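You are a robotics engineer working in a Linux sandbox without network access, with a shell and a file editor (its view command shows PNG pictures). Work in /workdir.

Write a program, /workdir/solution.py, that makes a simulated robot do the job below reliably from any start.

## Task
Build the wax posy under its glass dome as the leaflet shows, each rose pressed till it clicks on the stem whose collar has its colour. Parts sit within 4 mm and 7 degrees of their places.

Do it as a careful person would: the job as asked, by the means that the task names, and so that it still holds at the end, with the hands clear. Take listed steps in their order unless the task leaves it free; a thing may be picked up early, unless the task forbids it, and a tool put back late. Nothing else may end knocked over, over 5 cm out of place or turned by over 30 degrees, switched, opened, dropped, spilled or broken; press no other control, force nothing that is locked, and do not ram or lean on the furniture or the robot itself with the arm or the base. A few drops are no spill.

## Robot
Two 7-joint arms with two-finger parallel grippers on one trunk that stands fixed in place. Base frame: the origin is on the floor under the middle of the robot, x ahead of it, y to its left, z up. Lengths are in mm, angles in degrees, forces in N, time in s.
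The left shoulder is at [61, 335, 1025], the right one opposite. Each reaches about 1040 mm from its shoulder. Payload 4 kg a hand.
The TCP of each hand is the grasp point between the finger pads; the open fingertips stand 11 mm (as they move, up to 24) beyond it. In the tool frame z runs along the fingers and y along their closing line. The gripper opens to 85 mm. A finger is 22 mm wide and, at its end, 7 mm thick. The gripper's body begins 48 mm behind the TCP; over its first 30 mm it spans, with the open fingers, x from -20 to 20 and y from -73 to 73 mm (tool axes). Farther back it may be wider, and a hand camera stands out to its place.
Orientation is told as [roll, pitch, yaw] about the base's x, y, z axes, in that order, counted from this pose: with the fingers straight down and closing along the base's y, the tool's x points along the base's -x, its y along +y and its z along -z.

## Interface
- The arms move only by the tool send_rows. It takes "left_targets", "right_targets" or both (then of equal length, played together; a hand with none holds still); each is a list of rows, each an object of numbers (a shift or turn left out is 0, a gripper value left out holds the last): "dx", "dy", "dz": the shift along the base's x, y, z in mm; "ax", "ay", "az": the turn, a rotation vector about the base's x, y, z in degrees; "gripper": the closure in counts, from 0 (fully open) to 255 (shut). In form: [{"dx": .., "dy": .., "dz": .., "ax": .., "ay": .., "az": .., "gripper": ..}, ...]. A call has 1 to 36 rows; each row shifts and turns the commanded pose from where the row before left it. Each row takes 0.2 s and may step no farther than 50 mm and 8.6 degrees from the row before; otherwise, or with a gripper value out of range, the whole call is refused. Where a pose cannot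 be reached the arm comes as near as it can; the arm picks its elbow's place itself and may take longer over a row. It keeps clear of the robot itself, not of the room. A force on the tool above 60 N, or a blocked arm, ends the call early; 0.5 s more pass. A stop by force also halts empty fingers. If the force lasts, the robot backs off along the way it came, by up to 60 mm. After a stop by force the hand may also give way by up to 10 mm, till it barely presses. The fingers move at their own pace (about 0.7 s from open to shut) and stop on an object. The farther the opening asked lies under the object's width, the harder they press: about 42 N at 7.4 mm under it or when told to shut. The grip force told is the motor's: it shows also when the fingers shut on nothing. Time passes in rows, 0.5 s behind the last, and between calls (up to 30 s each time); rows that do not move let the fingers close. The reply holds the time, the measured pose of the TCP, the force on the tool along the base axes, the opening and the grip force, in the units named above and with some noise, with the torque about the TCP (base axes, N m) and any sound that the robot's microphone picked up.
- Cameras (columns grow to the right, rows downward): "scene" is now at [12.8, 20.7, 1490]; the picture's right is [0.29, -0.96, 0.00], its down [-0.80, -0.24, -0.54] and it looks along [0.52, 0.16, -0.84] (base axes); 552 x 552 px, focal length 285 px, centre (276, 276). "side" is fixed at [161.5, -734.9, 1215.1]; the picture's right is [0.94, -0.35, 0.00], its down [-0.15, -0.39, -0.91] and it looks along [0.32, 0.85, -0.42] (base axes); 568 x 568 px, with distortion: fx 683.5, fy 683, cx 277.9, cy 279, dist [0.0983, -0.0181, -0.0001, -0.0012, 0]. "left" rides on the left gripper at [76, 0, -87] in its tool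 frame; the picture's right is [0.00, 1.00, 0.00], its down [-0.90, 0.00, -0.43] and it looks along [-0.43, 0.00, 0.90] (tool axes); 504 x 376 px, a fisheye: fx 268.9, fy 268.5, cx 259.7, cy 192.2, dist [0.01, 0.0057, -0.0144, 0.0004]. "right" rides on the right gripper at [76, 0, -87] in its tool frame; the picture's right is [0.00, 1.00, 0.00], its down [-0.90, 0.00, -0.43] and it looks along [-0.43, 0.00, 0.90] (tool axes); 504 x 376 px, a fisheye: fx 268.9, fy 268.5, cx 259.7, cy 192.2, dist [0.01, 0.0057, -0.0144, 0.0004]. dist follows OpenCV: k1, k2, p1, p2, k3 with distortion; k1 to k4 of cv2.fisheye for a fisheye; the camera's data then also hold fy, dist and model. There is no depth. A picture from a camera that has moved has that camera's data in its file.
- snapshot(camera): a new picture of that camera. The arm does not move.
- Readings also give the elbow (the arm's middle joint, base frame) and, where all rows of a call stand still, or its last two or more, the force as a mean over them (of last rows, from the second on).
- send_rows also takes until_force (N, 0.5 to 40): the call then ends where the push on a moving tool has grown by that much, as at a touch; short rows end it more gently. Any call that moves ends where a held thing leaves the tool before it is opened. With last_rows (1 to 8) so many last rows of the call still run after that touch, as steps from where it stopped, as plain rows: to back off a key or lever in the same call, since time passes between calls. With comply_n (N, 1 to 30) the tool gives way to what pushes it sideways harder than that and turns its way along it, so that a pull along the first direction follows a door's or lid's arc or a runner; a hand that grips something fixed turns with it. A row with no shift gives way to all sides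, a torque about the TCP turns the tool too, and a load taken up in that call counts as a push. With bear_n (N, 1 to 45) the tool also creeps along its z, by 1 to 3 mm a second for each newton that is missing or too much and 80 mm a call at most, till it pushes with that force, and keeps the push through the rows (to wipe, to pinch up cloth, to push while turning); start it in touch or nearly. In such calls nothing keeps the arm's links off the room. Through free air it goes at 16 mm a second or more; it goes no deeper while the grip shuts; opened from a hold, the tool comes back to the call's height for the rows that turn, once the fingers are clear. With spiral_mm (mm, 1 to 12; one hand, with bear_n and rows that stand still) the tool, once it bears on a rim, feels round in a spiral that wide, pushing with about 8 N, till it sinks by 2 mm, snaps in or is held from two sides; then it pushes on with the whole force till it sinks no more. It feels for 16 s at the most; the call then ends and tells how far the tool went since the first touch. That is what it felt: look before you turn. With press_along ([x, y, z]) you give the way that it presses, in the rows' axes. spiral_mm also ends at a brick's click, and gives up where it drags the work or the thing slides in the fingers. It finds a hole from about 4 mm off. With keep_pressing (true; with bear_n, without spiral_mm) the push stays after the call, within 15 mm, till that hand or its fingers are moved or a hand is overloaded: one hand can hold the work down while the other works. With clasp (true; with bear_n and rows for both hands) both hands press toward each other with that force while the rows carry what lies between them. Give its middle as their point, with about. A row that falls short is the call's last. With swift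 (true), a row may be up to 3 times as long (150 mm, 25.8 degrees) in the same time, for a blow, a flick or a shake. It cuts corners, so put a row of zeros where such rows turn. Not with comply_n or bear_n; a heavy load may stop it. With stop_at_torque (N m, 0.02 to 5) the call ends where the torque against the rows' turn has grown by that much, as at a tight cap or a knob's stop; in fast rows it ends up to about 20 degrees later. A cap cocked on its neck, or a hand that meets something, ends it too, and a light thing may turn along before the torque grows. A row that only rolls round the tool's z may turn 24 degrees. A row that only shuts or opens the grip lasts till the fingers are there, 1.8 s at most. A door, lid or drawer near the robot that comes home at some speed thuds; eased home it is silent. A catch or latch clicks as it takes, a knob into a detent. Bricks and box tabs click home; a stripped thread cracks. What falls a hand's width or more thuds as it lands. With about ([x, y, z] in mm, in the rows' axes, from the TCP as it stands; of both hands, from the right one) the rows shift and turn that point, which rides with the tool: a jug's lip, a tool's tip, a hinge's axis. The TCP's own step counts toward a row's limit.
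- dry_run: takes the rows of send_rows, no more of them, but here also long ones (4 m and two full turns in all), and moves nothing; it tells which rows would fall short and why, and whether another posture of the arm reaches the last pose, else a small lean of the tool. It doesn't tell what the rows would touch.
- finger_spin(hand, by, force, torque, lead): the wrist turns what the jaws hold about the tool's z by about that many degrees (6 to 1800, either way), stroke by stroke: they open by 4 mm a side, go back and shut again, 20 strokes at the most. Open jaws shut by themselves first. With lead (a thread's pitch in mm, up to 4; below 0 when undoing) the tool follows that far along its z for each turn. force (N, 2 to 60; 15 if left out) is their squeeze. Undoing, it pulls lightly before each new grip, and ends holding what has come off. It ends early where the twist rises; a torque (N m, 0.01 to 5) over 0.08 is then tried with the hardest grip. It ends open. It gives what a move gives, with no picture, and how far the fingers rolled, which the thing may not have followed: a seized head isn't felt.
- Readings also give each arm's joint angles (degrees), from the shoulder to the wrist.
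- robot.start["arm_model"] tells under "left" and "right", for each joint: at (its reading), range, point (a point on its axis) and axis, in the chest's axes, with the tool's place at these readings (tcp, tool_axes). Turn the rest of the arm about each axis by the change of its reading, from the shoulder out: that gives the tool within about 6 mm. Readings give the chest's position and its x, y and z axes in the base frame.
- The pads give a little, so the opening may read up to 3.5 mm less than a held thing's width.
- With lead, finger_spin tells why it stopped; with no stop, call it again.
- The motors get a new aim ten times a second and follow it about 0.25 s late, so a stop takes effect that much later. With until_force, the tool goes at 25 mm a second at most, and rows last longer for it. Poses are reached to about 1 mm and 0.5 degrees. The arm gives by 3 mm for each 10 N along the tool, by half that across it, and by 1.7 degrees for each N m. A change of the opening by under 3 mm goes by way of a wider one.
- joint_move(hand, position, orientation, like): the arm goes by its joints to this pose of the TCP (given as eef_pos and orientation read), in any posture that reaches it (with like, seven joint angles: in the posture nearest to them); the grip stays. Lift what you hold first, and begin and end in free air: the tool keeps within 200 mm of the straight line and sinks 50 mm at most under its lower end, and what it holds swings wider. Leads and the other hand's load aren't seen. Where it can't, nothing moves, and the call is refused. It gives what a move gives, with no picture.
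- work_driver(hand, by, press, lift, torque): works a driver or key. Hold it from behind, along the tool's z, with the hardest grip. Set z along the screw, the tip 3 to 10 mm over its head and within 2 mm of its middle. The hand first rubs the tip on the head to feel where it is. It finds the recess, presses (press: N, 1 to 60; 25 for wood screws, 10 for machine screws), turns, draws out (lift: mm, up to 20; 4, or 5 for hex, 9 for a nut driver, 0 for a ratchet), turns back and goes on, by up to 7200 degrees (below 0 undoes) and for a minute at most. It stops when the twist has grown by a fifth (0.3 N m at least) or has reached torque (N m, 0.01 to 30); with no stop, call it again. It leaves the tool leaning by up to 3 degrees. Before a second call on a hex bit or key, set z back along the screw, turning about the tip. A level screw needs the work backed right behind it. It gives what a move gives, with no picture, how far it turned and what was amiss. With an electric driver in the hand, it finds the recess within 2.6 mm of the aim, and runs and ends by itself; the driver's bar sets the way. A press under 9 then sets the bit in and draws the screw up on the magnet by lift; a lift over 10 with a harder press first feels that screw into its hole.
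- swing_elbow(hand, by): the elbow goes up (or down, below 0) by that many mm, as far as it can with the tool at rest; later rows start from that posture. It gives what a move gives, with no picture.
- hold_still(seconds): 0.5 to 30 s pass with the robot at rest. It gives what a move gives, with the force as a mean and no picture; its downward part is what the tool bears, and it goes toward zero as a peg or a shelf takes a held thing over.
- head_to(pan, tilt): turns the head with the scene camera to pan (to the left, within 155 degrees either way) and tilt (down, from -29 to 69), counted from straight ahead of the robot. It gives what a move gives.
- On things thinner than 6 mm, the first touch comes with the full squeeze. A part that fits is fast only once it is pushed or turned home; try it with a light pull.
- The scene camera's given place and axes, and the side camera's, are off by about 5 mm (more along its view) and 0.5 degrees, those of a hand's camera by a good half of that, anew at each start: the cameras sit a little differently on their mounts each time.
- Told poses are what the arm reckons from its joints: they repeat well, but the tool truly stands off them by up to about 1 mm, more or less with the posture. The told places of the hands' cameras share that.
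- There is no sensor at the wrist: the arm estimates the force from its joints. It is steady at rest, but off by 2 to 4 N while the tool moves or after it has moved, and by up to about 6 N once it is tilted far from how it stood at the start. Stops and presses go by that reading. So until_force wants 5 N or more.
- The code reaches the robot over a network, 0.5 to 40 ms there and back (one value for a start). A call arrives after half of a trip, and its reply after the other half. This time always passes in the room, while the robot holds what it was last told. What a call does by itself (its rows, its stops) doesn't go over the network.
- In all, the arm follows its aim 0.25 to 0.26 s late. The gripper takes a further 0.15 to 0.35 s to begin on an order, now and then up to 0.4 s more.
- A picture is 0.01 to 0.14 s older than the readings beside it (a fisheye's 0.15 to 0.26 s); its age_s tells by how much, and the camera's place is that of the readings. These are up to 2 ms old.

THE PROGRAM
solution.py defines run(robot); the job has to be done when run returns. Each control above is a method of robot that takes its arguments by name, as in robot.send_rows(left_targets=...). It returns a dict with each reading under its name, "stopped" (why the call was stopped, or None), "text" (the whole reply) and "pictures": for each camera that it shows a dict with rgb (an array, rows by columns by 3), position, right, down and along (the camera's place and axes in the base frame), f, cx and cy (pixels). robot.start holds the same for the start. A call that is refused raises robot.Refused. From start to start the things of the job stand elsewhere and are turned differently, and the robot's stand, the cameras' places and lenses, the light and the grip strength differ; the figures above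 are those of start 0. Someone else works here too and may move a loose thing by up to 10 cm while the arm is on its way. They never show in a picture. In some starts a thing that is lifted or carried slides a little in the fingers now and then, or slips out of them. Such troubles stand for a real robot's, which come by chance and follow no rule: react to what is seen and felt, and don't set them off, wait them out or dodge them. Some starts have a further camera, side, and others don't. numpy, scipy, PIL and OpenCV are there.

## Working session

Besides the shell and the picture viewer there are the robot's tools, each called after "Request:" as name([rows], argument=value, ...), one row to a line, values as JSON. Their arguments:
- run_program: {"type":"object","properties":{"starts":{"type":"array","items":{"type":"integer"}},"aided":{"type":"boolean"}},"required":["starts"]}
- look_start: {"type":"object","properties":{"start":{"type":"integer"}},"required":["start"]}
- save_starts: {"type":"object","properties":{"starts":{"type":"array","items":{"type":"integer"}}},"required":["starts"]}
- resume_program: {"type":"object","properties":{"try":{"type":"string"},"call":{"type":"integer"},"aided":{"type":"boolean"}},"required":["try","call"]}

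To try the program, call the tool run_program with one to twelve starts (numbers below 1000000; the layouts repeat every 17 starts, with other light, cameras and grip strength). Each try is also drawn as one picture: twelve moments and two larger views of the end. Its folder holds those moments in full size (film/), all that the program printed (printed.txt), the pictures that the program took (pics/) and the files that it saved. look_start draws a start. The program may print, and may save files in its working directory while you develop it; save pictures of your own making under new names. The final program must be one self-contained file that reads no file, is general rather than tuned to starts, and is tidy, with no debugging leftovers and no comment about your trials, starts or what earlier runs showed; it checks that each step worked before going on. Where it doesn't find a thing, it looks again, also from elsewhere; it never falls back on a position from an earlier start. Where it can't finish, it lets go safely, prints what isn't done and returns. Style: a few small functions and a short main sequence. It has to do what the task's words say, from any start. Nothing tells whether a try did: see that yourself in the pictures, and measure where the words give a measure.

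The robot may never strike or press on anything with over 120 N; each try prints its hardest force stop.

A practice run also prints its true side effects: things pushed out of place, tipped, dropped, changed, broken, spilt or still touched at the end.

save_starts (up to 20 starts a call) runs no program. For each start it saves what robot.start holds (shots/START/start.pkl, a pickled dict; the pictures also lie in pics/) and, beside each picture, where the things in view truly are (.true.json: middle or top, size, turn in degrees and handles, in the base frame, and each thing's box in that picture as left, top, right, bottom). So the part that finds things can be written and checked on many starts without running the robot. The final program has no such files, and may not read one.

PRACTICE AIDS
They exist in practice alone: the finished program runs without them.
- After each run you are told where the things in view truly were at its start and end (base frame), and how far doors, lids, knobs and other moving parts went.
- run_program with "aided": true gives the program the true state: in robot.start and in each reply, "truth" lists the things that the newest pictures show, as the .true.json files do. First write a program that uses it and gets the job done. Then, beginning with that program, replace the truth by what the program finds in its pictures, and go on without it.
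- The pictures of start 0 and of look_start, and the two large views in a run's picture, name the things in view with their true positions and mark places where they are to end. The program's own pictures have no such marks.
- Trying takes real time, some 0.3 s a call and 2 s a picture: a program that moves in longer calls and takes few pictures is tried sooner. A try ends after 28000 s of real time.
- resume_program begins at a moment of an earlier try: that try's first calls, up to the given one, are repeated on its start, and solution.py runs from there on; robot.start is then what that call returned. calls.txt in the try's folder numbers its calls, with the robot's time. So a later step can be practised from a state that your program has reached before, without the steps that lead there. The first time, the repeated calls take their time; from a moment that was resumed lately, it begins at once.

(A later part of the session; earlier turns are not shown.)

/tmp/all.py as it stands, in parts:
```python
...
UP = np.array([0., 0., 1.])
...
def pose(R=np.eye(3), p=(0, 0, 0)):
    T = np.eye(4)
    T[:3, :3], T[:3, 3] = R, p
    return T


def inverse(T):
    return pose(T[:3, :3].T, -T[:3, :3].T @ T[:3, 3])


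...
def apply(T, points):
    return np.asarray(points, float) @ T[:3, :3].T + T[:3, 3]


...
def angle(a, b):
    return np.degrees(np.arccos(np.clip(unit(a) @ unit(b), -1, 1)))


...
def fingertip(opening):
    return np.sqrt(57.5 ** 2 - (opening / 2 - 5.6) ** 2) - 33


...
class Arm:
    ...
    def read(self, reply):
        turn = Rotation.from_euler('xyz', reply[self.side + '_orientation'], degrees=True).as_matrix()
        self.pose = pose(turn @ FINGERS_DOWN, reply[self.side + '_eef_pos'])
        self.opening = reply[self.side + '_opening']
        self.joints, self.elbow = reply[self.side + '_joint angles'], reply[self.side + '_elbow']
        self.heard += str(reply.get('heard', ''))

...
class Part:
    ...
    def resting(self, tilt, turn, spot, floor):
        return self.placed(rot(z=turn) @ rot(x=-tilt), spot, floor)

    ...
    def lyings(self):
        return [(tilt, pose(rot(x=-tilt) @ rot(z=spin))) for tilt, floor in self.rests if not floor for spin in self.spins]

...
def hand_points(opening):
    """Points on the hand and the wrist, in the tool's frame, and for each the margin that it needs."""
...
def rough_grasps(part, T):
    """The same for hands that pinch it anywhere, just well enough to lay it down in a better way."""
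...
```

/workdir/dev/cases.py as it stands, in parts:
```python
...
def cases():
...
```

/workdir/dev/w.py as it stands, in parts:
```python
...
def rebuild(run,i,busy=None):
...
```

```bash
cd /workdir && cat src/50_plan.py
```

```text
# ---------------------------------------------------------------- planning

# Sideways and upward, for the fingers, their links and the rest of the arm: first the ample ones, then the least.
MARGINS = ((2, 0.8), (4, 3), (10, 8), (0, 0.3), (2, 1), (4, 4))
NOTHING, FOREARM = np.zeros((0, 3)), lathe((45, -35), (0, -55), count=8)
STEEPEST = 60    # how far a hand may lean close over the table
Plan = namedtuple('Plan', 'cost arm part hand opening direct')


def shell(low, high, step):
    points = box(*(np.linspace(a, b, round((b - a) / step) + 2) for a, b in zip(low, high)))
    return points[((points == low) | (points == high)).any(1)]


def strip(width, *corners):
    """Points on a bent strip that runs through corners given as (y, z)."""
    line = np.vstack([np.linspace(a, b, 6) for a, b in zip(corners, corners[1:])])
    return np.array([(x, y, z) for x in np.linspace(-width / 2, width / 2, 5) for y, z in line])


@cache
def hand_points(opening):
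    """Points on the hand and the wrist, in the tool's frame, and for each the margin that it needs."""
    y, z = opening / 2, fingertip(opening)
    finger = np.vstack([*(PAD_FACE + [0, y + depth, z] for depth in (0, 3.3, 6.6)), shell(*finger_boxes(opening)[1], 5)])
    links = np.vstack([strip(28, (y + 14, z - 35), (y + 31, z - 46), (61 + 0.3 * y, -60 - 0.56 * y), (38, -92)),
                       strip(39, (y + 13, z - 39), (y + 2, z - 39), (0, -46)), strip(39, (y + 13, z - 39), (38, -75))])
    rest = np.vstack([lathe(*((38 if z > -150 else 50, z) for z in range(-78, -380, -14)), count=18),
                      shell((-56, -38, -122), (-30, 38, -79), 14), shell((37, -46, -160), (72, 46, -135), 14),
                      shell((38, -13, -113), (96, 13, -80), 14)])
    return (np.vstack([finger, mirrored(finger, 1), links, mirrored(links, 1), rest]),
            np.repeat([0, 1, 2], [2 * len(finger), 2 * len(links), len(rest)]))


class Room:
    """The height of everything but the part that is being handled."""

    def __init__(self, world, without=None):
        self.world, self.spots = world, {}
        self.relief = world.table.relief.copy() if world.table else np.zeros(GRID.shape[:2], np.float32)
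        for part in world.parts:
            if part is not without and part.pose is not None:
                emboss(self.relief, part.shape, part.pose)
        self.grown = np.array([cv2.dilate(self.relief, disc(aside)) + up for aside, up in MARGINS])

    def gap(self, arm, T, *openings, tight=False, load=None):
        """How far the arm could sink from this pose. With a load, given as points, all margins are wide."""
        points, levels = map(np.concatenate, zip(*(hand_points(round(opening)) for opening in openings)))
        wrist = arm.shoulder + arm.span(T)
        forearm = np.linspace(wrist, (wrist + arm.top_elbow(T)) / 2 - 40 * UP, 6)[:, None] + FOREARM
        points = np.vstack([apply(T, points if load is None else np.vstack([points, load])), *forearm])
        levels = np.r_[levels, [2] * (len(points) - len(levels))] + 3 * tight if load is None else 2
        return (points[:, 2] - self.grown[(levels, *cells(points))]).min()

    def spacious(self, arm, T):
        """The nearest pose within easy reach at which the open hand has room."""
        options = [moved(T, [ahead, 0, 0]) for ahead in range(-120, 100, 20)]
        options = [moved(option, max(0, 5 - self.gap(arm, option, 85, load=NOTHING)) * UP) for option in options]
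        return min(options, key=lambda option: np.linalg.norm(option - T) + 2000 * max(0, arm.strain(option) - 0.95))

    def route(self, arm, start, goal, opening, load=NOTHING):
        """Waypoints up, across and down to the goal, as low as is safe, and the highest strain on the way."""
        def gap(T):
            close = min(np.linalg.norm((T - end)[:2, 3]) for end in (start, goal)) < 15
            return self.gap(arm, T, opening, tight=True, load=None if close else load)

        ways, z = [], max(start[2, 3], goal[2, 3])
        first, last = (moved(T, (z - T[2, 3]) * UP) for T in (start, goal))
        middle = arm.path(start, [last], 1e9, 1e9, least=2)[0]
        middle = moved(middle, [100, 0, z - middle[2, 3]])
        leave, come = (moved(T, [-100, -60 * T[1, 2], 0]) for T in (first, last))
        for via in ([], [come], [leave], [middle], [leave, come]):
            way = [first, *via, last]
            across = [T for T in arm.path(start, way, 12, 3) if T[2, 3] > z - 0.01]
            rise = np.clip(4 - min(map(gap, across)), 0, 300)
            strain = max(arm.strain(moved(T, rise * UP)) for T in across[::-3]) + (rise == 300)
            strain -= max(0, arm.strain(start) - 1)
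            score = -rise - 30 * len(via) - 2000 * max(0, strain - 1)
            ways.append((score, [moved(T, rise * UP) for T in way] + [goal], strain))
            if score > -90:
                break
        return best_first(ways)[0][1:]


def direct_grasps(part, T):
    """Cost, pose and opening of hands that hold the part, lying at T, in a way that suits its seat."""
    upright = T[2, 2] > 0.9
    for side in range(0, 360, 15) if upright and len(part.spins) > 1 else (90, -90):
        for rank, lean in enumerate(part.leans):
            R = T[:3, :3] @ hand_turn(side, -lean)
            for extra, pad in [(0, (0, 0, -part.bite)), (1, (-4.6, 0, -6))][:1 if upright else 2]:
                if R[2, 2] < -0.47 and (upright or R[2, 2] > -0.9):
                    hand = pose(R, apply(T, part.grip) - R @ (pad + fingertip(part.width) * UP))
                    for room in (13, 8):
                        yield min(rank, 3) + rank / 4 + extra + 3 * (room < 10), hand, part.width + room


def rough_grasps(part, T):
    """The same for hands that pinch it anywhere, just well enough to lay it down in a better way."""
    corners, ups = apply(T, part.corners), np.array([T[:3, :3] @ lying[2, :3] for tilt, lying in part.lyings if tilt >= 0])
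    for yaw, pitch, roll in product(range(0, 360, 15), (0, 15, -15, 30, -30, 45, -45, 60), (0, 12, -12)):
        R = hand_turn(yaw, pitch) @ rot(x=roll)
        skew = np.degrees(np.arcsin(abs(R[:, 1] @ T[:3, 2])))
        cost = skew / 8 + abs(pitch) / 20 + abs(roll) / 5 + max(0, angle(ups, -R[:, 2]).min() - STEEPEST) / 6
        for rank, along in enumerate(part.pinches):
            centre = apply(T, part.grip + along * UP)
            local = (corners - centre) @ R
            local = local[(abs(local[:, 0]) < 11) & (local[:, 2] < 12)]
            if len(local) and np.ptp(local[:, 1]) < 60:
                low, high = local[:, 1].min(), local[:, 1].max()
                left, right = (local[abs(local[:, 1] - side) < 1.5].mean(0) for side in (low, high))
                hand = pose(R, centre - R @ [-4.6 * np.sign(pitch), -(low + high) / 2, fingertip(high - low) - 6])
                hand[2, 3] += min(left @ R[2], right @ R[2])
                for room in (12, 7):
                    yield cost + rank + 3 * (room < 10), hand, high - low + room


def seatings(room, arm, part, hold, start):
    """Numbers of the seats that the arm can serve with the part held so, and the hand there; the best first."""
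    options = []
    for number, seat in enumerate(part.seats()):
        hand = seat @ inverse(hold)
        strain = max(arm.strain(hand), arm.strain(moved(hand, part.hovers[0] * UP)))
        gap = room.gap(arm, hand, part.width, part.width + 9) if strain < 1 else -1
        if gap > 0:
            turn = abs(arm.course(hand)[3] - arm.course(start)[3])
            outside = hand[:2, 0] @ (seat[:2, 3] - part.support.pose[:2, 3]) / SOCKET_CIRCLE
            options.append((-4 * strain ** 4 - turn / 120 - outside + min(gap, 6) / 2, number, hand))
    return best_first(options)


def clearance(mask):
    return CELL * cv2.distanceTransform(np.uint8(mask), cv2.DIST_L2, 5)


def free_spots(room, part, tilt, near):
    """Spots and headings on the bare table at which the part, lying at this tilt, is easy to take; the best first."""
    table, lying = room.world.table, part.resting(tilt, 0, UP, 0)
    grasps = sorted((rough_grasps if tilt < 0 else direct_grasps)(part, lying), key=itemgetter(0))
    grasps = (grasp for grasp in grasps if apply(grasp[1], hand_points(round(grasp[2]))[0])[:, 2].min() > -3)
    onward = [(arm, inverse(lying) @ hand, opening) for _, hand, opening in islice(grasps, 2 if tilt < 0 else 24)
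              for arm in room.world.arms if tilt < 0 or seatings(room, arm, part, inverse(hand) @ lying, arm.pose)]
    free = clearance(table.bare & (room.relief <= table.height + 1))
    airy = clearance(table.top & (room.relief < table.height + 50))
    size = np.ptp(part.corners[:, 0]) / 2 + 30
    spots = [(min(free[cells(spot)], size + 20) / 10 + min(airy[cells(spot)], 120) / 40
              - np.linalg.norm((spot - near)[:2]) / 150, spot) for spot in GRID[::15, ::15][free[::15, ::15] > size]]
    for (_, spot), turn in product(best_first(spots)[:80], range(0, 360, 30)):
        T = part.resting(tilt, turn, spot, table.height + 4)
        if any(arm.strain(T @ grasp) < 0.88 and room.gap(arm, T @ grasp, opening + 14) > 0
               for arm, grasp, opening in onward):
            yield spot, turn


def lay_downs(room, arm, part, hold, opening, near):
    """Hands that lay the part on such a spot. One that lies on its back is stood on end, so that it topples over."""
    options = [(angle(lying[2, :3] @ hold[:3, :3].T, -UP), tilt, lying) for tilt, lying in part.lyings]
    handy = [(lean, tilt, lying) for lean, tilt, lying in options if tilt >= 0 and lean < STEEPEST + 70]
    lean, tilt, lying = min(handy or options, key=itemgetter(0))
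    back = -(lying @ inverse(hold))[:3, 2]
    held = rot(*rotvec(swing(back, UP)) * (1 - STEEPEST / max(STEEPEST, lean))) @ lying[:3, :3]
    if tilt not in room.spots:
        room.spots[tilt] = list(islice(free_spots(room, part, tilt, near), 150))
    for spot, turn in room.spots[tilt]:
        hand = part.placed(rot(z=turn) @ held, spot, room.world.table.height + 1) @ inverse(hold)
        gap = room.gap(arm, hand, opening, opening + 14, tight=True) if arm.strain(hand) < 0.92 else -99
        if gap > -12:
            yield moved(hand, max(0, -gap) * UP)


def fitting(room, part, grasps):
    """Those of the grasps for which there is room, raised a little where the fingers need it."""
    for (cost, hand, opening), arm in product(grasps, room.world.arms):
        strain = arm.strain(hand)
        rise = max(0, -room.gap(arm, hand, opening, opening - 10, tight=True)) if strain < 1 else 99
        if rise < 4.5:
            hand = moved(hand, rise * UP)
            crowded = np.clip(-room.gap(arm, hand, opening), 0, 6)
            turn = abs(arm.course(hand)[3] - arm.course(arm.pose)[3])
            failures = sum(np.linalg.norm((hand - other) * [20, 20, 20, 1]) < 10 for other in part.failures)
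            cost += 4 * strain ** 4 + turn / 200 + 1.5 * (arm is not room.world.busy) + (rise ** 2 + crowded) / 2
            yield cost + 4 * failures, arm, hand, opening


def plans(world, part, direct):
    """Ways to take the part, roughly the best first, for which there is also a way to put it down."""
    room = Room(world, part)
    grasps = sorted((direct_grasps if direct else rough_grasps)(part, part.pose), key=itemgetter(0))
    for cost, arm, hand, opening in sorted(fitting(room, part, grasps), key=itemgetter(0))[:80]:
        hold = inverse(hand) @ part.pose
        if direct:
            goals = [goal for *_, goal in seatings(room, arm, part, hold, hand)]
        else:
            goals = lay_downs(room, arm, part, hold, opening - 7, hand[:3, 3])
        for goal in islice(goals, 2):
            there, strain = room.route(arm, arm.pose, moved(hand, 70 * UP), opening)
            onward, more = room.route(arm, hand, moved(goal, 45 * UP), opening - 7, apply(hold, part.corners))
            if max(strain, more) < 1.1:
                yield Plan(cost, arm, part, hand, opening, direct), there + [hand] + onward + [goal]
```

```bash
cd /workdir && cat src/60_job.py dev/hook.py
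```

```text
# ---------------------------------------------------------------- looking round

class World:
    def __init__(self, robot):
        self.arms = [Arm(robot, 'left'), Arm(robot, 'right')]
        self.busy = self.table = None
        self.base, leaves = Base(), []
        self.holder = holder = Holder(self.base)
        leaves += [Leaf(holder, leaves) for _ in SLOTS]
        stems = [Stem(holder, colour) for colour in STEMS]
        self.steps = [[holder], leaves, *([part] for part in stems + [*map(Rose, stems, STEMS), Dome(self.base)])]
        self.parts = [self.base] + sum(self.steps, [])


def travel(world, arm, goal):
    load = apply(arm.hold, arm.part.corners) if arm.part else NOTHING
    way, _ = Room(world, arm.part).route(arm, arm.pose, goal, arm.opening, load)
    arm.go(*way, step=25 if arm.part else 40)
    arm.raise_elbow()


def use(world, arm):
    """Clears the air over the table for this arm, or of both arms."""
    if world.busy:
        world.busy.unwind()
    if world.busy not in (None, arm):
        travel(world, world.busy, world.busy.parking)
    world.busy = arm


def look_from(world, arm, spot, pitch=0, opening=85):
    """A picture from over the table, with the camera as nearly on the robot's side as the wrist allows."""
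    use(world, arm)
    yaw = heading(arm.span(pose(hand_turn(0, pitch), spot))) + 25 * arm.sign
    travel(world, arm, Room(world).spacious(arm, pose(hand_turn(yaw if yaw * arm.sign > 0 else 0, pitch), spot)))
    arm.grip(opening)
    return arm.look()


def find_base(world):
    for y in (50, 250, -100):
        views = [look_from(world, world.arms[0], [350, y, 1050], -10)]
        found = best_first(match for height in range(640, 860, 20)
                           for match in recognise(world.base, views, height, lambda spots: spots[:, 0] < 800, Base.rests))
        if found and found[0].score > world.base.least:
            world.base.pose, world.base.done = found[0].pose, True
            return
    if not world.base.done:
        raise Mishap('the base is nowhere to be seen')


def sweep(world, back):
    """Pictures of the whole kit from both hands, with the fingers opened differently in each."""
    views = []
    for arm, offsets in zip(world.arms, ((325, 275, 155, 105), (25, -25, -125, -175, -275, -325))):
        for i, (offset, opening) in enumerate(zip(offsets, (85, 60, 40, 25, 10, 85))):
            steep = i % 4 in (0, 3)
            spot = world.base.pose[:3, 3] + [-back - 20 * steep, offset, 260]
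            views.append(look_from(world, arm, spot, 0 if steep else -20, opening))
    return views


def all_rests(world, part):
    """Every way in which the part may lie, also in or on its seat."""
    seats = part.places()[:1] if part.support.done else []
    return part.rests + part.odd_rests + [(0, seat[2, 3] + up - world.table.height) for seat in seats for up in (0, 8)]


def find(world, part, views, rests, near=lambda spots: True):
    """Notes where the views show the part, leaving out the places of the other parts of its colour."""
    def allowed(spots):
        free = world.table.holds(spots) & near(spots)
        for other in world.parts:
            if other.pose is not None and other.colour == part.colour:
                free &= np.linalg.norm(spots - apply(other.pose, other.mark), axis=1) > 20
        return free

    part.pose = None
    for match in recognise(part, views, world.table.height, allowed, rests):
        if match.score > part.least and allowed(apply(match.pose, [part.mark]))[0]:
            part.score, part.pose = match.score, match.pose
            part.doubtful = not match.usual or match.score < part.sure
            return True
    return False


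def survey(world):
    """Finds every loose part; looks again from other places while one is missing."""
    if not world.holder.done:
        find_base(world)
    loose, views = [part for part in world.parts[1:] if not part.done], []
    for back in (50, 130, 10):
        views += sweep(world, back)
        if world.table is None:
            for arm in world.arms:
                calibrate(arm, [view for view in views if view.arm is arm])
        if not world.holder.done:
            for reach in (16, 8):
                world.base.pose = fit(BASE_SHAPE, world.base.pose, views, [9, 9, 9, 0, 0, 0], reach=reach)[0]
        world.table = Table(views, world.base.pose)
        for part in loose:
            part.pose = None
        for part in loose:
            find(world, part, views, part.rests) or find(world, part, views, all_rests(world, part))
        world.table.add_strangers(world.parts)
        if all(part.pose is not None for part in loose):
            return


def inspect(world, part):
    """Looks for the part from three sides, close over the place where it was last seen."""
    mark = apply(part.pose, part.mark)
    arm = min(world.arms, key=lambda arm: abs(arm.shoulder[1] - mark[1]) - 200 * (arm is world.busy))
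    views = [look_from(world, arm, np.maximum(mark + offset, [290, -999, 0]))
             for offset in ([-30, 65, 105], [-90, 0, 105], [-30, -65, 105])]
    for reach in (25, 150):
        if find(world, part, views, all_rests(world, part), lambda spots: np.linalg.norm(spots - mark, axis=1) < reach):
            part.doubtful, part.done = False, part.support.done and part.is_seated()
            return


# ---------------------------------------------------------------- taking a part

def choose(world, parts):
    """The best way to take one of these parts that the arm can really go."""
    for direct in (True, False):
        ways = merge(*(plans(world, part, direct) for part in parts), key=lambda way: way[0].cost)
        for plan, waypoints in islice(ways, 25):
            use(world, plan.arm)
            if plan.arm.reaches(waypoints):
                return plan
    raise Mishap(f'there is no way to take the {parts[0].name}')


def still_there(part, view):
    """Measures the part once more, unless the hand hides it; tells whether it lies as it was thought to."""
    if view.sees(apply(part.pose, part.corners)).mean() < 0.5:
        return True
    score, T, _ = settle(part, part.pose, [view])
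    if score > 0.75 * part.score:
        part.pose = T
    return score > 0.75 * part.score


def take(world, plan):
    """Looks at the part twice on the way down and grips it; tells whether it is held."""
    arm, part = plan.arm, plan.part
    local, part.doubtful = inverse(part.pose) @ plan.hand, True
    arm.grip(min(arm.opening, plan.opening))
    travel(world, arm, moved(plan.hand, 70 * UP))
    arm.grip(plan.opening)
    for height in (35, 0):
        if not still_there(part, arm.look()):
            return False
        if np.linalg.norm((part.pose @ local - plan.hand)[:3, 3]) > 5:
            part.doubtful = False
            return False
        if arm.touch(moved(part.pose @ local, height * UP)) > 4:
            arm.rise(70)
            return False
    hold = inverse(arm.pose) @ part.pose
    arm.grip(0)
    if abs(arm.opening - part.width) < 3.5 or not plan.direct and arm.opening > 3:
        arm.part, arm.hold, arm.held_at, part.pose = part, hold, arm.opening, None
    else:
        let_go(arm, plan.opening, 70)
    return arm.part is part


def let_go(arm, opening, rise):
    arm.part = None
    arm.grip(opening)
    arm.rise(rise)


# ---------------------------------------------------------------- putting it in its seat

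PROBES = ((0, 0), (0, 0), (2, 0), (-2, 0), (0, 2), (0, -2), (3.5, 0), (-3.5, 0))


def measure_hold(arm, view):
    """Corrects how the part sits between the fingers, where it may have slid or turned."""
    part = arm.part
    pivot = pose(p=apply(arm.hold, part.grip))
    step = 260 / np.linalg.norm(part.corners - part.grip, axis=1).max()
    fits = []
    for n in range(-4, 5):
        guess = pivot @ pose(rot(y=n * step)) @ inverse(pivot) @ arm.hold
        T, share = fit(part.held_shape, guess, [view], part.slack, pivot, in_hand=True)
        fits.append((share - 0.015 * abs(n), T))
    share, T = best_first(fits)[0]
    if share > 0.45:
        arm.hold = T


def has_slid(arm, view):
    part = arm.part
    grip = apply(arm.hold, part.grip)
    T, share = fit(part.seated_shape, arm.hold, [view], part.slack, pose(p=grip), in_hand=True)
    return share > 0.3 and np.linalg.norm(apply(T, part.grip) - grip) > 2


def aim(arm, number):
    """Measures the hold from high up, against the table, and the seat from close by; returns the hand's goal."""
    part = arm.part
    for height in part.hovers:
        for _ in range(3):
            arm.go(moved(part.seats()[number] @ inverse(arm.hold), height * UP), step=20)
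            view, before = arm.look(), arm.hold
            if not part.support.refresh([view]):
                raise Mishap(f'the {part.support.name} is not where it was')
            if height == part.hovers[0] or isinstance(part, Dome):
                measure_hold(arm, view)
            if angle(before[:3, 2], arm.hold[:3, 2]) < 3:
                break
    return part.seats()[number] @ inverse(arm.hold)


def feel_down(arm, part, hand):
    """Lowers the hand in small steps until it is held up or the part clicks; returns how far over its goal it stays."""
    arm.heard, level = '', arm.pose[2, 3]
    while level > hand[2, 3] - part.press and arm.pose[2, 3] - level < part.give and 'snap' not in arm.heard:
        arm.send([{'dz': -2.5}])
        level -= 2.5
    reached = arm.pose[2, 3]
    arm.send([{'dz': 0.8 * max(0, reached - level)}])
    return reached - hand[2, 3]


def insert(arm, hand):
    """Tells whether the part went home. A rose that is on its stem but has not clicked is let settle and pressed again."""
    part = arm.part
    arm.go(moved(hand, (part.depth + 9) * UP), moved(hand, (part.depth + 3) * UP), step=20)
    entered = feel_down(arm, part, hand) < part.depth - 4.5
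    for _ in range(2):
        if entered and part.press and 'snap' not in arm.heard:
            arm.grip(part.width + 9)
            arm.go(moved(hand, 2 * UP))
            arm.grip(0)
            feel_down(arm, part, hand)
    if part.press:
        return 'snap' in arm.heard
    return entered and not (isinstance(part, Stem) and has_slid(arm, arm.look()))


def put(world, arm):
    """Carries the held part to its seat, sets it in and checks that it stands there."""
    use(world, arm)
    part, room = arm.part, Room(world)
    for _, number, hand in seatings(room, arm, part, arm.hold, arm.pose)[:6]:
        way, _ = room.route(arm, arm.pose, moved(hand, part.hovers[0] * UP), arm.opening, apply(arm.hold, part.corners))
        if arm.reaches(way + [hand]):
            break
    else:
        raise Mishap(f'the {part.name} cannot be brought to its seat')
    travel(world, arm, way[-1])
    for probe in PROBES:
        hand = aim(arm, number)
        if insert(arm, moved(hand, rot(z=heading(hand[:3, 0])) @ [*probe, 0])):
            break
        arm.rise(part.depth + 10)
    else:
        raise Mishap(f'the {part.name} does not go in')
    part.pose = part.seats()[number]
    let_go(arm, part.width + 9, 40)
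    views = [arm.look()]
    part.done = part.refresh(views) and presence(part, part.pose, views) > 0.3 and part.is_seated()
    if not part.done:
        raise Mishap(f'the {part.name} is not in its seat')


def lay_down(world, arm):
    """Lays the held part on a free spot of the table."""
    use(world, arm)
    part, room = arm.part, Room(world)
    for hand in islice(lay_downs(room, arm, part, arm.hold, arm.opening, arm.pose[:3, 3]), 12):
        way, strain = room.route(arm, arm.pose, moved(hand, 25 * UP), arm.opening, apply(arm.hold, part.corners))
        if strain < 1.1 and arm.reaches(way + [hand]):
            travel(world, arm, way[-1])
            feel_down(arm, part, moved(hand, part.press * UP))
            break
    part.pose = arm.pose @ arm.hold
    let_go(arm, arm.opening + 12, 70)


# ---------------------------------------------------------------- the job

def recover(world):
    """Frees the hand after a mishap and looks round again."""
    arm = world.busy
    if arm.part and arm.opening > arm.held_at - 5:
        lay_down(world, arm)
    else:
        let_go(arm, arm.opening + 5, 40)
    survey(world)


def install_one(world, parts):
    for part in parts:
        if part.pose is not None and (part.doubtful or part.is_seated()):
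            inspect(world, part)
        if part.done:
            return
    found = [part for part in parts if part.pose is not None]
    if not found:
        raise Mishap(f'the {parts[0].name} is not found')
    plan = choose(world, found)
    if take(world, plan):
        (put if plan.direct else lay_down)(world, plan.arm)
    else:
        plan.part.failures.append(plan.hand)


def install(world, parts):
    """Brings these parts to their seats, starting over after each mishap; tells whether all are there."""
    confused = False
    for _ in range(10 * len(parts)):
        try:
            if confused:
                recover(world)
            confused = False
            install_one(world, [part for part in parts if not part.done])
        except Mishap as mishap:
            print(f'Starting over, as {mishap}.')
            confused = True
        if all(part.done for part in parts):
            return True
    return False


def run(robot):
    world = World(robot)
    try:
        for arm in (*world.arms, None):
            use(world, arm)
        survey(world)
        all(install(world, parts) for parts in world.steps)
        use(world, None)
    except Mishap as mishap:
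        print(f'Giving up, as {mishap}.')
    missing = [part.name for part in world.parts[1:] if not part.done]
    print('Not done: ' + ', '.join(missing) if missing else 'The posy stands under its dome.')


# ======================================================== development hooks
import pickle, sys, time, traceback, inspect as inspect_
MAX_MISHAPS, MAX_T, STOP_AT = 4, 1800, None
_run = run
def run(robot):
    LOG, F, S = [], open('trace.txt', 'w'), dict(t=0., truth=[], W=None, n=0)
    np.set_printoptions(suppress=True, linewidth=220, precision=1)
    G = globals()
    def note(*a): print('%6.1f' % S['t'], *a, file=F, flush=True)
    def six(T): return np.r_[T[:3, 3], rotvec(T[:3, :3])]
    def where(): return '<'.join([f.function for f in inspect_.stack(0)[2:9] if f.function not in ('w', 'run', '<genexpr>', '<lambda>')][:3])
    NAMES = {'base': 'walnut base', 'holder': 'green stem holder', 'leaf': 'wax leaf', 'dome': 'glass dome', 'yellow stem': 'short stem', 'red stem': 'medium stem', 'pink stem': 'long stem', 'white stem': 'tall stem', **{c + ' rose': c + ' wax rose' for c in STEMS}}
    def err(part, T):
        if T is None: return 'None'
        c = apply(T, (0, 6, 24) if part.name == 'leaf' else (0, 0, part.corners[:, 2].max() / 2))
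        s = 'at %s tilt %.0f' % (c, angle(T[:3, 2], UP)) + (' yaw %.0f' % heading(T[:3, 0]) if part.name in ('leaf', 'holder') else '')
        tr = [t for t in S['truth'] if t['name'] == NAMES[part.name]]
        if tr:
            t = min(tr, key=lambda t: np.linalg.norm(c - t['centre'])); s += ' ERR %s true tilt %s yaw %s' % (c - t['centre'], t['tilt'], t['yaw'])
        return s
    class Spy:
        Refused, start = robot.Refused, robot.start
        def __getattr__(self, name):
            def call(**k):
                if S['t'] > MAX_T or S['n'] > MAX_MISHAPS: raise KeyboardInterrupt
                try: r = getattr(robot, name)(**k)
                except robot.Refused as e: note('   REFUSED', name, str(e)[:400], str(k)[:200]); raise
                if name == 'joint_move': note('   joint_move', r['text'][:200].replace('\n', ' | '))
                S['t'] = r.get('clock', S['t'])
                if r.get('truth') is not None and name == 'snapshot': S['truth'] = r['truth']
                if name == 'snapshot': S['pic'] = r['pictures'][k['camera']]
                if name == 'dry_run' and 'every row is in reach' not in r['text']: note('   dry', r['text'][:300].replace('\n', ' | '))
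                if name == 'send_rows':
                    x = {a: b for a, b in r.items() if not a.startswith(('left_', 'right_', 'chest', 'head', 'stops so far', 'left joints', 'right joints')) and a not in ('clock', 'text', 'pictures', 'truth') and b}
                    if x: note('   reply', str(x)[:400])
                    S['last'] = r
                if name == 'swing_elbow': note('   elbow', round(k['by']))
                return r
            return call
    def wrap_(owner, name, after, before=None):
        f = getattr(owner, name) if owner else G[name]
        def w(*a, **k):
            pre = before(*a, **k) if before else None
            t0 = time.process_time(); r = f(*a, **k); S['cpu'] = time.process_time() - t0; after(r, pre, *a, **k); return r
        setattr(owner, name, w) if owner else G.__setitem__(name, w)
    def looked(v, pre, arm):
        v.n = len(LOG); W = S['W']
        LOG.append(dict(tag=where(), cam=arm.side, pic=S['pic'], pose=arm.pose, opening=arm.opening, truth=S['truth'], mount=arm.mount, t=S['t'], table=arm.table_colour,
                        part=arm.part and W.parts.index(arm.part), hold=arm.hold, poses=[p.pose for p in W.parts], done=[p.done for p in W.parts]))
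        if 'sweep' not in where() or arm.joints[1] < 5: note('  look', v.n, where(), arm.course(arm.pose), 'j', np.int32(arm.joints))
    wrap_(Arm, 'look', looked)
    wrap_(World, '__init__', lambda r, p, w, *a: S.__setitem__('W', w))
    def surveyed(r, p, W):
        S['truth'] = [t for l in LOG[-10:] for t in l['truth']]
        note('SURVEY table %.1f' % W.table.height, 'mounts', [six(a.mount) for a in W.arms], 'cpu %.0f' % S['cpu'])
        for q in W.parts:
            if not q.done: note('    ', q.name, '%.2f' % q.score, 'ODD' if q.doubtful else '', err(q, q.pose))
    wrap_(None, 'survey', surveyed)
    def dump(W, parts):
        S['k'] = S.get('k', 0) + 1
        import gzip
        pickle.dump(dict(table=W.table.__dict__, poses=[p.pose for p in W.parts], done=[p.done for p in W.parts], arms=[a.pose for a in W.arms], joints=[a.joints for a in W.arms], busy=W.arms.index(W.busy), truth=S['truth']), gzip.open('choose%d.pkl' % S['k'], 'wb', 1))
        if parts[0].name == STOP_AT: raise KeyboardInterrupt
    wrap_(None, 'choose', lambda *a: None, dump)
    wrap_(None, 'choose', lambda p, _, W, parts: note('PLAN', S['k'], p.part.name, p.arm.side, 'direct' if p.direct else 'ROUGH', 'cost %.1f' % p.cost, p.arm.course(p.hand), 'open %.0f' % p.opening, 'lean %.0f' % angle(-p.hand[:3, 2], p.part.pose[:3, 2]), 'cpu %.1f' % S['cpu']))
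    wrap_(None, 'settle', lambda r, p, *a, **k: S.__setitem__('score', r[0]))
    wrap_(None, 'still_there', lambda r, pre, part, view: note('  still', r, 'score %.2f/%.2f' % (S['score'], part.score), 'moved', apply(part.pose, part.mark) - apply(pre, part.mark), err(part, part.pose)), lambda part, view: part.pose)
    wrap_(None, 'inspect', lambda r, pre, W, part: note('INSPECT', part.name, 'score %.2f' % part.score, err(part, part.pose), 'cpu %.0f' % S['cpu']))
    wrap_(None, 'has_slid', lambda r, pre, arm, view: note('  slid', r, 'share %.2f' % S['shares'][-1], apply(S['T'], arm.part.grip) - apply(arm.hold, arm.part.grip), rotvec(S['T'][:3, :3] @ arm.hold[:3, :3].T), err(arm.part, view.hand @ arm.hold)))
    wrap_(None, 'take', lambda r, p, W, plan: note('  take', r, 'opening', plan.arm.opening, 'F', S['last'].get(plan.arm.side + '_ft_force')))
    def fitted_(r, p, *a, **k): S.setdefault('shares', []).append(r[1]); S['shares'] = S['shares'][-9:]; S['T'] = r[0]
    wrap_(None, 'fit', fitted_)
    wrap_(None, 'measure_hold', lambda r, pre, arm, view: note('  hold', 'share %.2f' % max(S['shares']), 'moved', apply(arm.hold, arm.part.grip) - apply(pre, arm.part.grip), rotvec(arm.hold[:3, :3] @ pre[:3, :3].T), err(arm.part, view.hand @ arm.hold)), lambda arm, view: arm.hold)
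    wrap_(Part, 'refresh', lambda r, pre, part, views: note('  refresh', part.name, 'share %.2f' % S['shares'][-1], 'presence %.2f' % presence(part, part.pose, views), 'moved', part.pose[:3, 3] - pre[:3, 3], err(part, part.pose)), lambda part, views: part.pose)
    wrap_(None, 'feel_down', lambda r, pre, arm, part, hand: note('  feel left %.1f of %d' % (r, part.depth), 'xy', arm.pose[:2, 3] - hand[:2, 3], arm.heard, 'F', S['last'].get(arm.side + '_ft_force')))
    wrap_(Arm, 'touch', lambda r, pre, arm, T: r > 1.5 and note('  touch left %.1f' % r))
    wrap_(None, 'lay_down', lambda r, pre, W, arm: note('  laid down', arm.course(arm.pose)))
    wrap_(Mishap, '__init__', lambda r, p, e, text: S.__setitem__('n', S['n'] + 1) or note('MISHAP', text, where(), S['W'].busy and (S['W'].busy.course(S['W'].busy.pose), np.int32(S['W'].busy.joints))))
    try:
        _run(Spy())
    except KeyboardInterrupt:
        print('ABORTED')
    except Exception:
        note(traceback.format_exc()); print(traceback.format_exc()[-600:])
    finally:
        print('t=%.0f' % S['t']); pickle.dump(LOG, open('log.pkl', 'wb'))
```

```bash
cd /workdir && cat dev/cases.py dev/w.py dev/h.py dev/tr.sh dev/build.sh; ls /tmp/*.py 2>/dev/null; ls runs 2>/dev/null | tail -30; ls
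```

```text
exec(open('/workdir/dev/w.py').read())
exec('def world_of'+open('/workdir/dev/t10.py').read().split("def world_of")[1].split("if __name__")[0])
def cases():
    for name,xy in (('3',(810,-286)),('4',(648,-267)),('6',(509,-108)),('7',(514,-75)),('8',(618,-95)),('9',(651,-100)),('9',(657,-46)),('9',(623,-220)),('13',(515,-128))):
        if name=='4': W=world_of(4); h=W.parts[1]; h.pose=h.seats()[0]; h.done=True
        else: W=dumped('016_start%s/choose2.pkl'%name)
        if name=='7':
            for q,T in zip(W.parts[2:5],log('016_start7')[12]['poses'][2:5]): q.pose=T
        yield name,W,min(W.parts[2:5],key=lambda p:np.linalg.norm(apply(p.pose,p.mark)[:2]-xy))
    W=rebuild('015_start0',84); p=W.parts[6]; p.pose=log('015_start0')[86]['poses'][6]; yield 'stem',W,p
    W=rebuild('015_start5',70); yield 'back',W,[q for q in W.parts[2:5] if not q.done][0]
# rebuilds the World of a run as it was just before look number i (or after the last look, with i=None)
exec(open('/workdir/dev/t10.py').read().split("def world_of")[0])
def rebuild(run,i,busy=None):
    L=log(run); W=World(FR()); last=max(k for k in range(i+1) if 'sweep' in L[k]['tag']); first=last
    while 'sweep' in L[first-1]['tag']: first-=1
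    first=max(first,last-9); f='/tmp/tab_%s_%d.pkl'%(run,last)
    nxt=L[min(i+1,len(L)-1)]
    for p,T,d in zip(W.parts,nxt['poses'],nxt['done']): p.pose=T; p.done=d; p.score=0.8
    if not os.path.exists(f):
        t=Table([view(run,k) for k in range(first,last+1)],W.base.pose)
        ref=next((l['poses'] for l in L[last+1:] if 'sweep' not in l['tag']),nxt['poses'])
        t.add_strangers([types.SimpleNamespace(pose=T,corners=p.corners) for p,T in zip(W.parts,ref)]); pickle.dump(t.__dict__,open(f,'wb'))
    W.table=Table.__new__(Table); W.table.__dict__=pickle.load(open(f,'rb'))
    W.busy=W.arms[L[i]['cam']=='right']; W.busy.pose=L[i]['pose']; W.busy.opening=L[i]['opening']
    return W
def dumped(path):
    import gzip; d=pickle.load(gzip.open('/workdir/runs/'+path,'rb')); W=World(FR()); W.table=Table.__new__(Table); W.table.__dict__=d['table']
    for p,T,done in zip(W.parts,d['poses'],d['done']): p.pose=T; p.done=done; p.score=0.8
    for a,T,j in zip(W.arms,d['arms'],d['joints']): a.pose=T; a.joints=j
    W.busy=W.arms[d['busy']]; return W
def why(W,p,direct,n=5):
    room=Room(W,p); t0=time.time()
    G=sorted(direct_grasps(p,p.pose) if direct else rough_grasps(p),key=itemgetter(0))
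    F=sorted(fitting(W,room,p,G),key=itemgetter(0))
    R=[(hand,o,a) for c,hand,o in G for a in W.arms if a.strain(hand)<1]
    print(p.name,'direct' if direct else 'rough',len(G),'reach',len(R),'fit',len(F),'best gap %.1f'%max([-99]+[room.gap(a,h,o,min(o-7,p.width)) for h,o,a in R]),'%.1fs'%(time.time()-t0))
    for cost,arm,hand,o in F[:n]:
        hold=inverse(hand)@p.pose; t0=time.time()
        goals=[g for *_,g in seatings(room,arm,p,hold,hand)] if direct else list(islice(lay_downs(W,room,arm,p,hold,hand),2))
        there,s=room.route(arm,arm.pose,moved(hand,70*UP),o)
        on=[room.route(arm,hand,moved(g,45*UP),p.width,apply(hold,p.corners)) for g in goals[:2]]
        print('   ',arm.side,'%.1f'%cost,arm.course(hand).round(),'there z %.0f s %.2f'%(there[-2][2,3],s),'goals',len(goals),['z %.0f s %.2f'%(w[-2][2,3],s) for w,s in on],'%.1fs'%(time.time()-t0))
def relief_pic(W,centre,half=50,size=300,without=None):
    i,j=cells(np.asarray(centre,float)); R=np.pad(Room(W,without).relief,half,mode='edge')[i:i+2*half,j:j+2*half]
    return np.ascontiguousarray(cv2.resize(cv2.applyColorMap(np.uint8(np.clip((R-740)*4,0,255)),cv2.COLORMAP_JET)[::-1,::-1,::-1],(size,size),interpolation=cv2.INTER_NEAREST))
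"offline harness: loads src/*.py (without the main part) and logged pictures"
import glob,pickle,sys,time,types,os
os.chdir('/workdir'); sys.path.insert(0,'/workdir/dev')
_src=''.join(open(f).read() for f in sorted(glob.glob('/workdir/src/*.py')))
open('/tmp/all.py','w').write(_src)
exec(compile(_src,'/tmp/all.py','exec'))
from geo import save,gam,scatter
np.set_printoptions(suppress=True,linewidth=200,precision=2)
class FakeArm:
    def __init__(s,side): s.side=side; s.mount=np.eye(4); s.table_colour=None; s.sign=1 if side=='left' else -1; s.shoulder=np.array([61.,335*s.sign,1025]); s.held=None
def load(run,tags=None,arms=None):
    L=pickle.load(open(f'/workdir/runs/{run}/log.pkl','rb')); arms=arms or {s:FakeArm(s) for s in ('left','right')}; V=[]
    for i,l in enumerate(L):
        if 'pic' not in l: continue
        A=arms[l['cam']]
        if 'read' in l:
            r=l['read']; s=l['cam']; A.pose=pose(Rotation.from_euler('xyz',r[s+'_orientation'],degrees=True).as_matrix()@FINGERS_DOWN,r[s+'_eef_pos']); A.opening=r[s+'_opening']
        else: A.pose=l['pose']; A.opening=l['opening']
        if tags and l['tag'] not in tags and A.table_colour is not None: continue
        v=View(A,l['pic']); v.tag=l['tag']; v.truth=l.get('truth') or []; v.i=i; v.run=run; v.log=l
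        if not tags or l['tag'] in tags: V.append(v)
    return V
SURVEYS=[f'011_start{i}' for i in range(9)]+[f'012_start{i}' for i in (9,10,11,12,13,14,15,16,20,27)]
def truths(V):
    "all things seen in any of the views"
    out=[]
    for v in V:
        for t in v.truth:
            if not any(t['name']==o['name'] and np.linalg.norm(np.subtract(t['centre'],o['centre']))<8 for o in out): out.append(t)
    return out
def draw(view,items,half=60,S=5,centre=None,g=0.7,edges=True):
    "items: (shape, world pose); zoomed crop with outline points (red) and found edges (cyan)"
    if centre is None:
        sh,T=items[0]; sh=sh(view) if callable(sh) else sh; centre=apply(T,np.vstack([p.corners for p in sh])).mean(0)
    u,v=view.pixels(centre).round().astype(int); x0,y0=u-half,v-half
    im=cv2.warpAffine(gam(view.rgb,g),np.array([[S,0,-x0*S+(S-1)/2],[0,S,-y0*S+(S-1)/2]],float),(int(2*half*S),int(2*half*S)),flags=cv2.INTER_CUBIC)
    for sh,T in items:
        for piece,pts,nrm in outline(view,sh(view) if callable(sh) else sh,T):
            colour=piece.colour
            px=view.pixels(apply(T,pts)); off,w=find_edges(view,colour,px,nrm,3)
            for p,n,o,k in zip(px,nrm,off,w):
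                q=(p-[x0,y0])*S+(S-1)/2; cv2.circle(im,tuple((q*16).astype(int)),16,(255,0,0),-1,cv2.LINE_AA,4)
                if k>0 and edges: q=q+o*n*S; cv2.circle(im,tuple((q*16).astype(int)),14,(0,255,255),-1,cv2.LINE_AA,4)
    return np.ascontiguousarray(im[::-1,::-1])
def text(im,t): cv2.putText(im,str(t),(5,16),0,0.5,(255,255,0)); return im
PAINT=dict(table=(40,60,160),white=(255,255,255),green=(0,110,0),leaf=(80,255,80),yellow=(255,255,0),wood=(230,170,110),walnut=(120,60,20),pink=(255,120,200),red=(255,0,0))
def paint(v):
    im=np.zeros(v.rgb.shape,np.uint8)
    for k,c in PAINT.items(): im[v.masks[k]>0]=c
    return np.ascontiguousarray(im[::-1,::-1])
def six(T): return np.r_[T[:3,3],rotvec(T[:3,:3])]
def tune(make,x0,cases,sd,rounds=4,reach=8,verbose=True):
    "make(x)->shape; cases: dicts(views,guess,spread,in_hand); finds the dimensions x that fit all cases"
    x=np.array(x0,float); x0=x.copy(); sd=np.broadcast_to(np.array(sd,float),x.shape)+1e-5; n=len(x)
    def dist(view,corners,T,px):
        P=view.pixels(apply(T,corners)); o=cv2.convexHull(P.astype(np.float32),returnPoints=False)[:,0]; P=P[np.r_[o,o[0]]]
        d=np.diff(P,axis=0); ok=np.linalg.norm(d,axis=1)>1e-6; N=unit(d[:,::-1]*[1,-1])[ok]; return (px@N.T-(P[:-1][ok]*N).sum(1)).max(1)
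    for it in range(rounds):
        H=np.diag(sd**-2); g=-(x-x0)/sd**2; allr=[]; qs=[]
        for c in cases:
            sh=make(x); T,q=fit(sh,c['guess'],c['views'],c['spread'],reach=reach,in_hand=c.get('in_hand',False)); c['T']=T; c['q']=q; qs.append(q)
            J=[];R=[];Wt=[]
            for v in c['views']:
                F=v.hand if c.get('in_hand') else np.eye(4); get=lambda x:(lambda s:s(v) if callable(s) else s)(make(x))
                S0=get(x); Sx=[get(x+0.01*e) for e in np.eye(n)]
                for piece,pts,nrm in outline(v,S0,F@T):
                    colour=piece.colour; k=[p is piece for p in S0].index(True)
                    px=v.pixels(apply(F@T,pts)); off,w=find_edges(v,colour,px,nrm,3); e=px+off[:,None]*nrm
                    r=dist(v,S0[k][1],F@T,e)
                    J.append(np.array([r-dist(v,s[k][1],F@T,e) for s in Sx]+[r-dist(v,S0[k][1],F@nudged(T,0.01*d),e) for d in np.eye(6)]).T*100); R.append(r); Wt.append(w)
            if not J: continue
            J,R,Wt=map(np.concatenate,(J,R,Wt)); allr.append(R[Wt>0]); Wt=Wt/(1+(R/(1.5 if it<rounds-2 else 0.8))**2)**2
            A=J.T*Wt@J; b=J.T@(Wt*R); sp=np.array(c['spread'],float)+1e-4
            A[n:,n:]+=np.diag(sp**-2); b[n:]-=six(inverse(c['guess'])@T)/sp**2; K=A[:n,n:]@np.linalg.inv(A[n:,n:])
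            H=H+A[:n,:n]-K@A[n:,:n]; g=g+b[:n]-K@b[n:]
        x=x+np.linalg.solve(H,g); r=np.concatenate(allr)
        if verbose: print('x',x.round(2).tolist(),'mad',np.median(abs(r)).round(3),'q',np.mean(qs).round(2),flush=True)
    if verbose: print('sd',np.sqrt(np.diag(np.linalg.inv(H))).round(2))
    return x
def nudged(T,change): return T@pose(rot(*change[3:]),change[:3])
def calib(V,n=99):
    out={}
    for A in {v.arm for v in V}:
        W=[v for v in V if v.arm is A and v.tag not in ('start',) and not any(k in v.tag for k in ('held','over','in','own')) or v.arm is A and v.tag=='fing'][:n]
        if not W: continue
        T,q=max((fit(pad_shape,pose(p=g),W[:2],[3,3,3,.3,.3,.3],reach=8,in_hand=True) for g in ([0,0,0],[3,0,3],[-3,0,-3],[0,3,0],[0,-3,0])),key=lambda r:r[1])
        A.mount=inverse(T)@A.mount
        T,q=fit(pad_shape,np.eye(4),W,[1,1,1,.3,.3,.3],reach=3,in_hand=True); A.mount=inverse(T)@A.mount; out[A.side]=q
    return out

class FakeWorld:
    def __init__(s):
        s.arms=[FakeArm('left'),FakeArm('right')]; s.busy=None; s.table=None
        s.base, leaves = Base(), []
        holder = Holder(s.base)
        leaves += [Leaf(holder, leaves) for _ in SLOTS]
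        stems = [Stem(holder, colour) for colour in STEMS]
        s.parts=[s.base,holder,*leaves,*stems,*map(Rose, stems, STEMS), Dome(s.base)]
_LOGS={}
def log(run):
    if run not in _LOGS:
        if len(_LOGS)>1: _LOGS.clear()
        _LOGS[run]=pickle.load(open(f'/workdir/runs/{run}/log.pkl','rb'))
    return _LOGS[run]
def view(run,i):
    "look number i of a run of the whole program, with the mount as it was calibrated"
    L=log(run); l=L[i]; A=FakeArm(l['cam']); last=[m for m in L[i:i+12] if m['cam']==l['cam']][-1] if i<12 else l
    A.mount=last['mount'] if i>=12 else [m for m in L if m['cam']==l['cam']][-1]['mount']; A.table_colour=l['table']; A.pose=l['pose']; A.opening=l['opening']
    v=View(A,l['pic']); v.log=l; v.truth=l['truth']; v.i=i; v.tag=l['tag']; return v
def world_at(run,i):
    W=FakeWorld(); l=log(run)[i]
    for p,T,d in zip(W.parts,l['poses'],l['done']): p.pose=T; p.done=d
    return W
def whole(v,items=(),S=2,g=0.7):
    im=cv2.resize(gam(v.rgb,g),None,fx=S,fy=S,interpolation=cv2.INTER_CUBIC)
    for sh,T in items:
        for piece,pts,nrm in outline(v,sh(v) if callable(sh) else sh,T):
            for p in v.pixels(apply(T,pts)): cv2.circle(im,tuple(((p*S+(S-1)/2)*16).astype(int)),12,(255,0,0),-1,cv2.LINE_AA,4)
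    return text(np.ascontiguousarray(im[::-1,::-1]),f'{v.i} {v.tag}')
#!/bin/sh
# dev/tr.sh run from to : compact trace
awk -v a=${2:-0} -v b=${3:-99999} '$1+0>=a && $1+0<=b' runs/$1/trace.txt | grep -vE "^ *[0-9.]+      [a-z]+ .*(at|None)|SURVEY|elbow" | grep -vE "${4:-NOTHING}" | sed -E 's/ +/ /g; s/\[ /[/g; s/array//g; s/, dtype=int32//; s/<install[_a-z<>]*//; s/true tilt/tt/' | cut -c1-${W:-170}
cd /workdir; cat src/*.py > solution.py; [ "$1" = final ] || cat dev/hook.py >> solution.py; python3 -m py_compile solution.py && wc -l solution.py
/tmp/a.py
/tmp/all.py
/tmp/leaf.py
/tmp/z.py
011_start8
012_start10
012_start11
012_start12
012_start13
012_start14
012_start15
012_start16
012_start20
012_start27
012_start9
013_start0
013_start12
013_start14
013_start3
014_start0
014_start12
014_start14
014_start5
015_start0
015_start12
015_start14
015_start5
016_start13
016_start3
016_start4
016_start6
016_start7
016_start8
016_start9
__pycache__
dev
pics
runs
shots
solution.py
src
start0
truth.txt
```

```bash
cd /workdir && cat > /tmp/a.py <<'E'
exec(open('/workdir/dev/cases.py').read())
W=rebuild('015_start5',70); p=[q for q in W.parts[2:5] if not q.done][0]
print(p.pose.round(2), [a.side for a in W.arms if a is W.busy])
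lying=p.resting(-115,0,UP,0); print(apply(lying,[(0,0,0),(0,0,8),(0,0,17),(0,3,34),(0,14.9,47.4)]))
G=sorted(rough_grasps(p,lying),key=itemgetter(0)); n=0
up=p.lyings[0][1][2,:3]
for c,h,o in G:
    low=apply(h,hand_points(round(o))[0])[:,2].min()
    if low>-3 and o>0:
        hold=inverse(h)@lying
        print('%.1f'%c,'low %.1f'%low,'open %.0f'%o,'dir',h[:3,2].round(2),'cam',h[:3,0].round(2),'pad',apply(inverse(hold),[0,0,fingertip(o-10)-6]).round(0),'lean %.0f'%angle(up@hold[:3,:3].T,-UP)); n+=1
        if n>24: break
E
python3 /tmp/a.py
```

```text
[[  0.87   0.2    0.44 293.8 ]
 [  0.48  -0.37  -0.79 151.04]
 [ -0.     0.91  -0.42 755.65]
 [  0.     0.     0.     1.  ]] ['right']
[[  0.    31.18  14.41]
 [  0.    23.93  11.03]
 [  0.    15.77   7.23]
 [  0.    -0.91   2.76]
 [  0.   -18.08   7.89]]
13.4 low -2.8 open 38 dir [-0.22 -0.84 -0.5 ] cam [-0.13 -0.48  0.87] pad [-2.  8. 34.] lean 112
13.4 low -2.8 open 38 dir [ 0.22 -0.84 -0.5 ] cam [ 0.13 -0.48  0.87] pad [ 2.  8. 34.] lean 112
13.4 low -3.0 open 36 dir [-0.   -0.71 -0.71] cam [-0.   -0.71  0.71] pad [-0.  7. 35.] lean 127
13.4 low -3.0 open 36 dir [-0.   -0.71 -0.71] cam [ 0.    0.71 -0.71] pad [-0.  7. 35.] lean 127
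14.4 low -3.0 open 36 dir [-0.   -0.71 -0.71] cam [-0.   -0.71  0.71] pad [-0.  4. 29.] lean 127
14.4 low -3.0 open 36 dir [-0.   -0.71 -0.71] cam [ 0.    0.71 -0.71] pad [ 0.  4. 29.] lean 127
15.2 low -2.5 open 38 dir [ 0.18 -0.68 -0.71] cam [-0.18  0.68 -0.71] pad [ 2.  8. 35.] lean 127
15.2 low -2.5 open 38 dir [-0.18 -0.68 -0.71] cam [ 0.18  0.68 -0.71] pad [-2.  8. 35.] lean 127
15.2 low -2.5 open 38 dir [-0.18 -0.68 -0.71] cam [-0.18 -0.68  0.71] pad [-2.  8. 35.] lean 127
15.2 low -2.5 open 38 dir [ 0.18 -0.68 -0.71] cam [ 0.18 -0.68  0.71] pad [ 2.  8. 35.] lean 127
15.2 low -2.7 open 36 dir [-0.   -0.5  -0.87] cam [-0.   -0.87  0.5 ] pad [-0.  7. 37.] lean 142
15.2 low -2.7 open 36 dir [-0.   -0.5  -0.87] cam [ 0.    0.87 -0.5 ] pad [-0.  7. 37.] lean 142
15.2 low -1.5 open 46 dir [ 0.43 -0.75 -0.5 ] cam [ 0.25 -0.43  0.87] pad [ 5.  8. 31.] lean 113
15.2 low -1.5 open 46 dir [-0.43 -0.75 -0.5 ] cam [-0.25 -0.43  0.87] pad [-5.  8. 31.] lean 113
15.4 low -2.8 open 32 dir [-0.   -0.71 -0.71] cam [-0.   -0.71  0.71] pad [-0.  1. 21.] lean 127
15.4 low -2.8 open 32 dir [-0.   -0.71 -0.71] cam [ 0.    0.71 -0.71] pad [ 0.  1. 21.] lean 127
15.7 low 2.7 open 27 dir [-0.   -0.87 -0.5 ] cam [-0.   -0.5   0.87] pad [-0.  3. 10.] lean 112
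16.0 low -2.8 open 36 dir [ 0.22  0.84 -0.5 ] cam [0.13 0.48 0.87] pad [ 0.  6. 30.] lean 128
16.0 low -2.8 open 36 dir [-0.22  0.84 -0.5 ] cam [-0.13  0.48  0.87] pad [-0.  6. 30.] lean 128
16.1 low -3.0 open 36 dir [ 0.    0.71 -0.71] cam [-0.   -0.71 -0.71] pad [ 0.  5. 30.] lean 143
16.1 low -3.0 open 36 dir [ 0.    0.71 -0.71] cam [0.   0.71 0.71] pad [ 0.  5. 30.] lean 143
16.2 low -2.5 open 38 dir [ 0.18 -0.68 -0.71] cam [-0.18  0.68 -0.71] pad [ 0.  5. 29.] lean 127
16.2 low -2.5 open 38 dir [-0.18 -0.68 -0.71] cam [-0.18 -0.68  0.71] pad [-0.  5. 29.] lean 127
16.2 low -2.5 open 38 dir [ 0.18 -0.68 -0.71] cam [ 0.18 -0.68  0.71] pad [ 0.  5. 29.] lean 127
16.2 low -2.5 open 38 dir [-0.18 -0.68 -0.71] cam [ 0.18  0.68 -0.71] pad [-0.  5. 29.] lean 127
```

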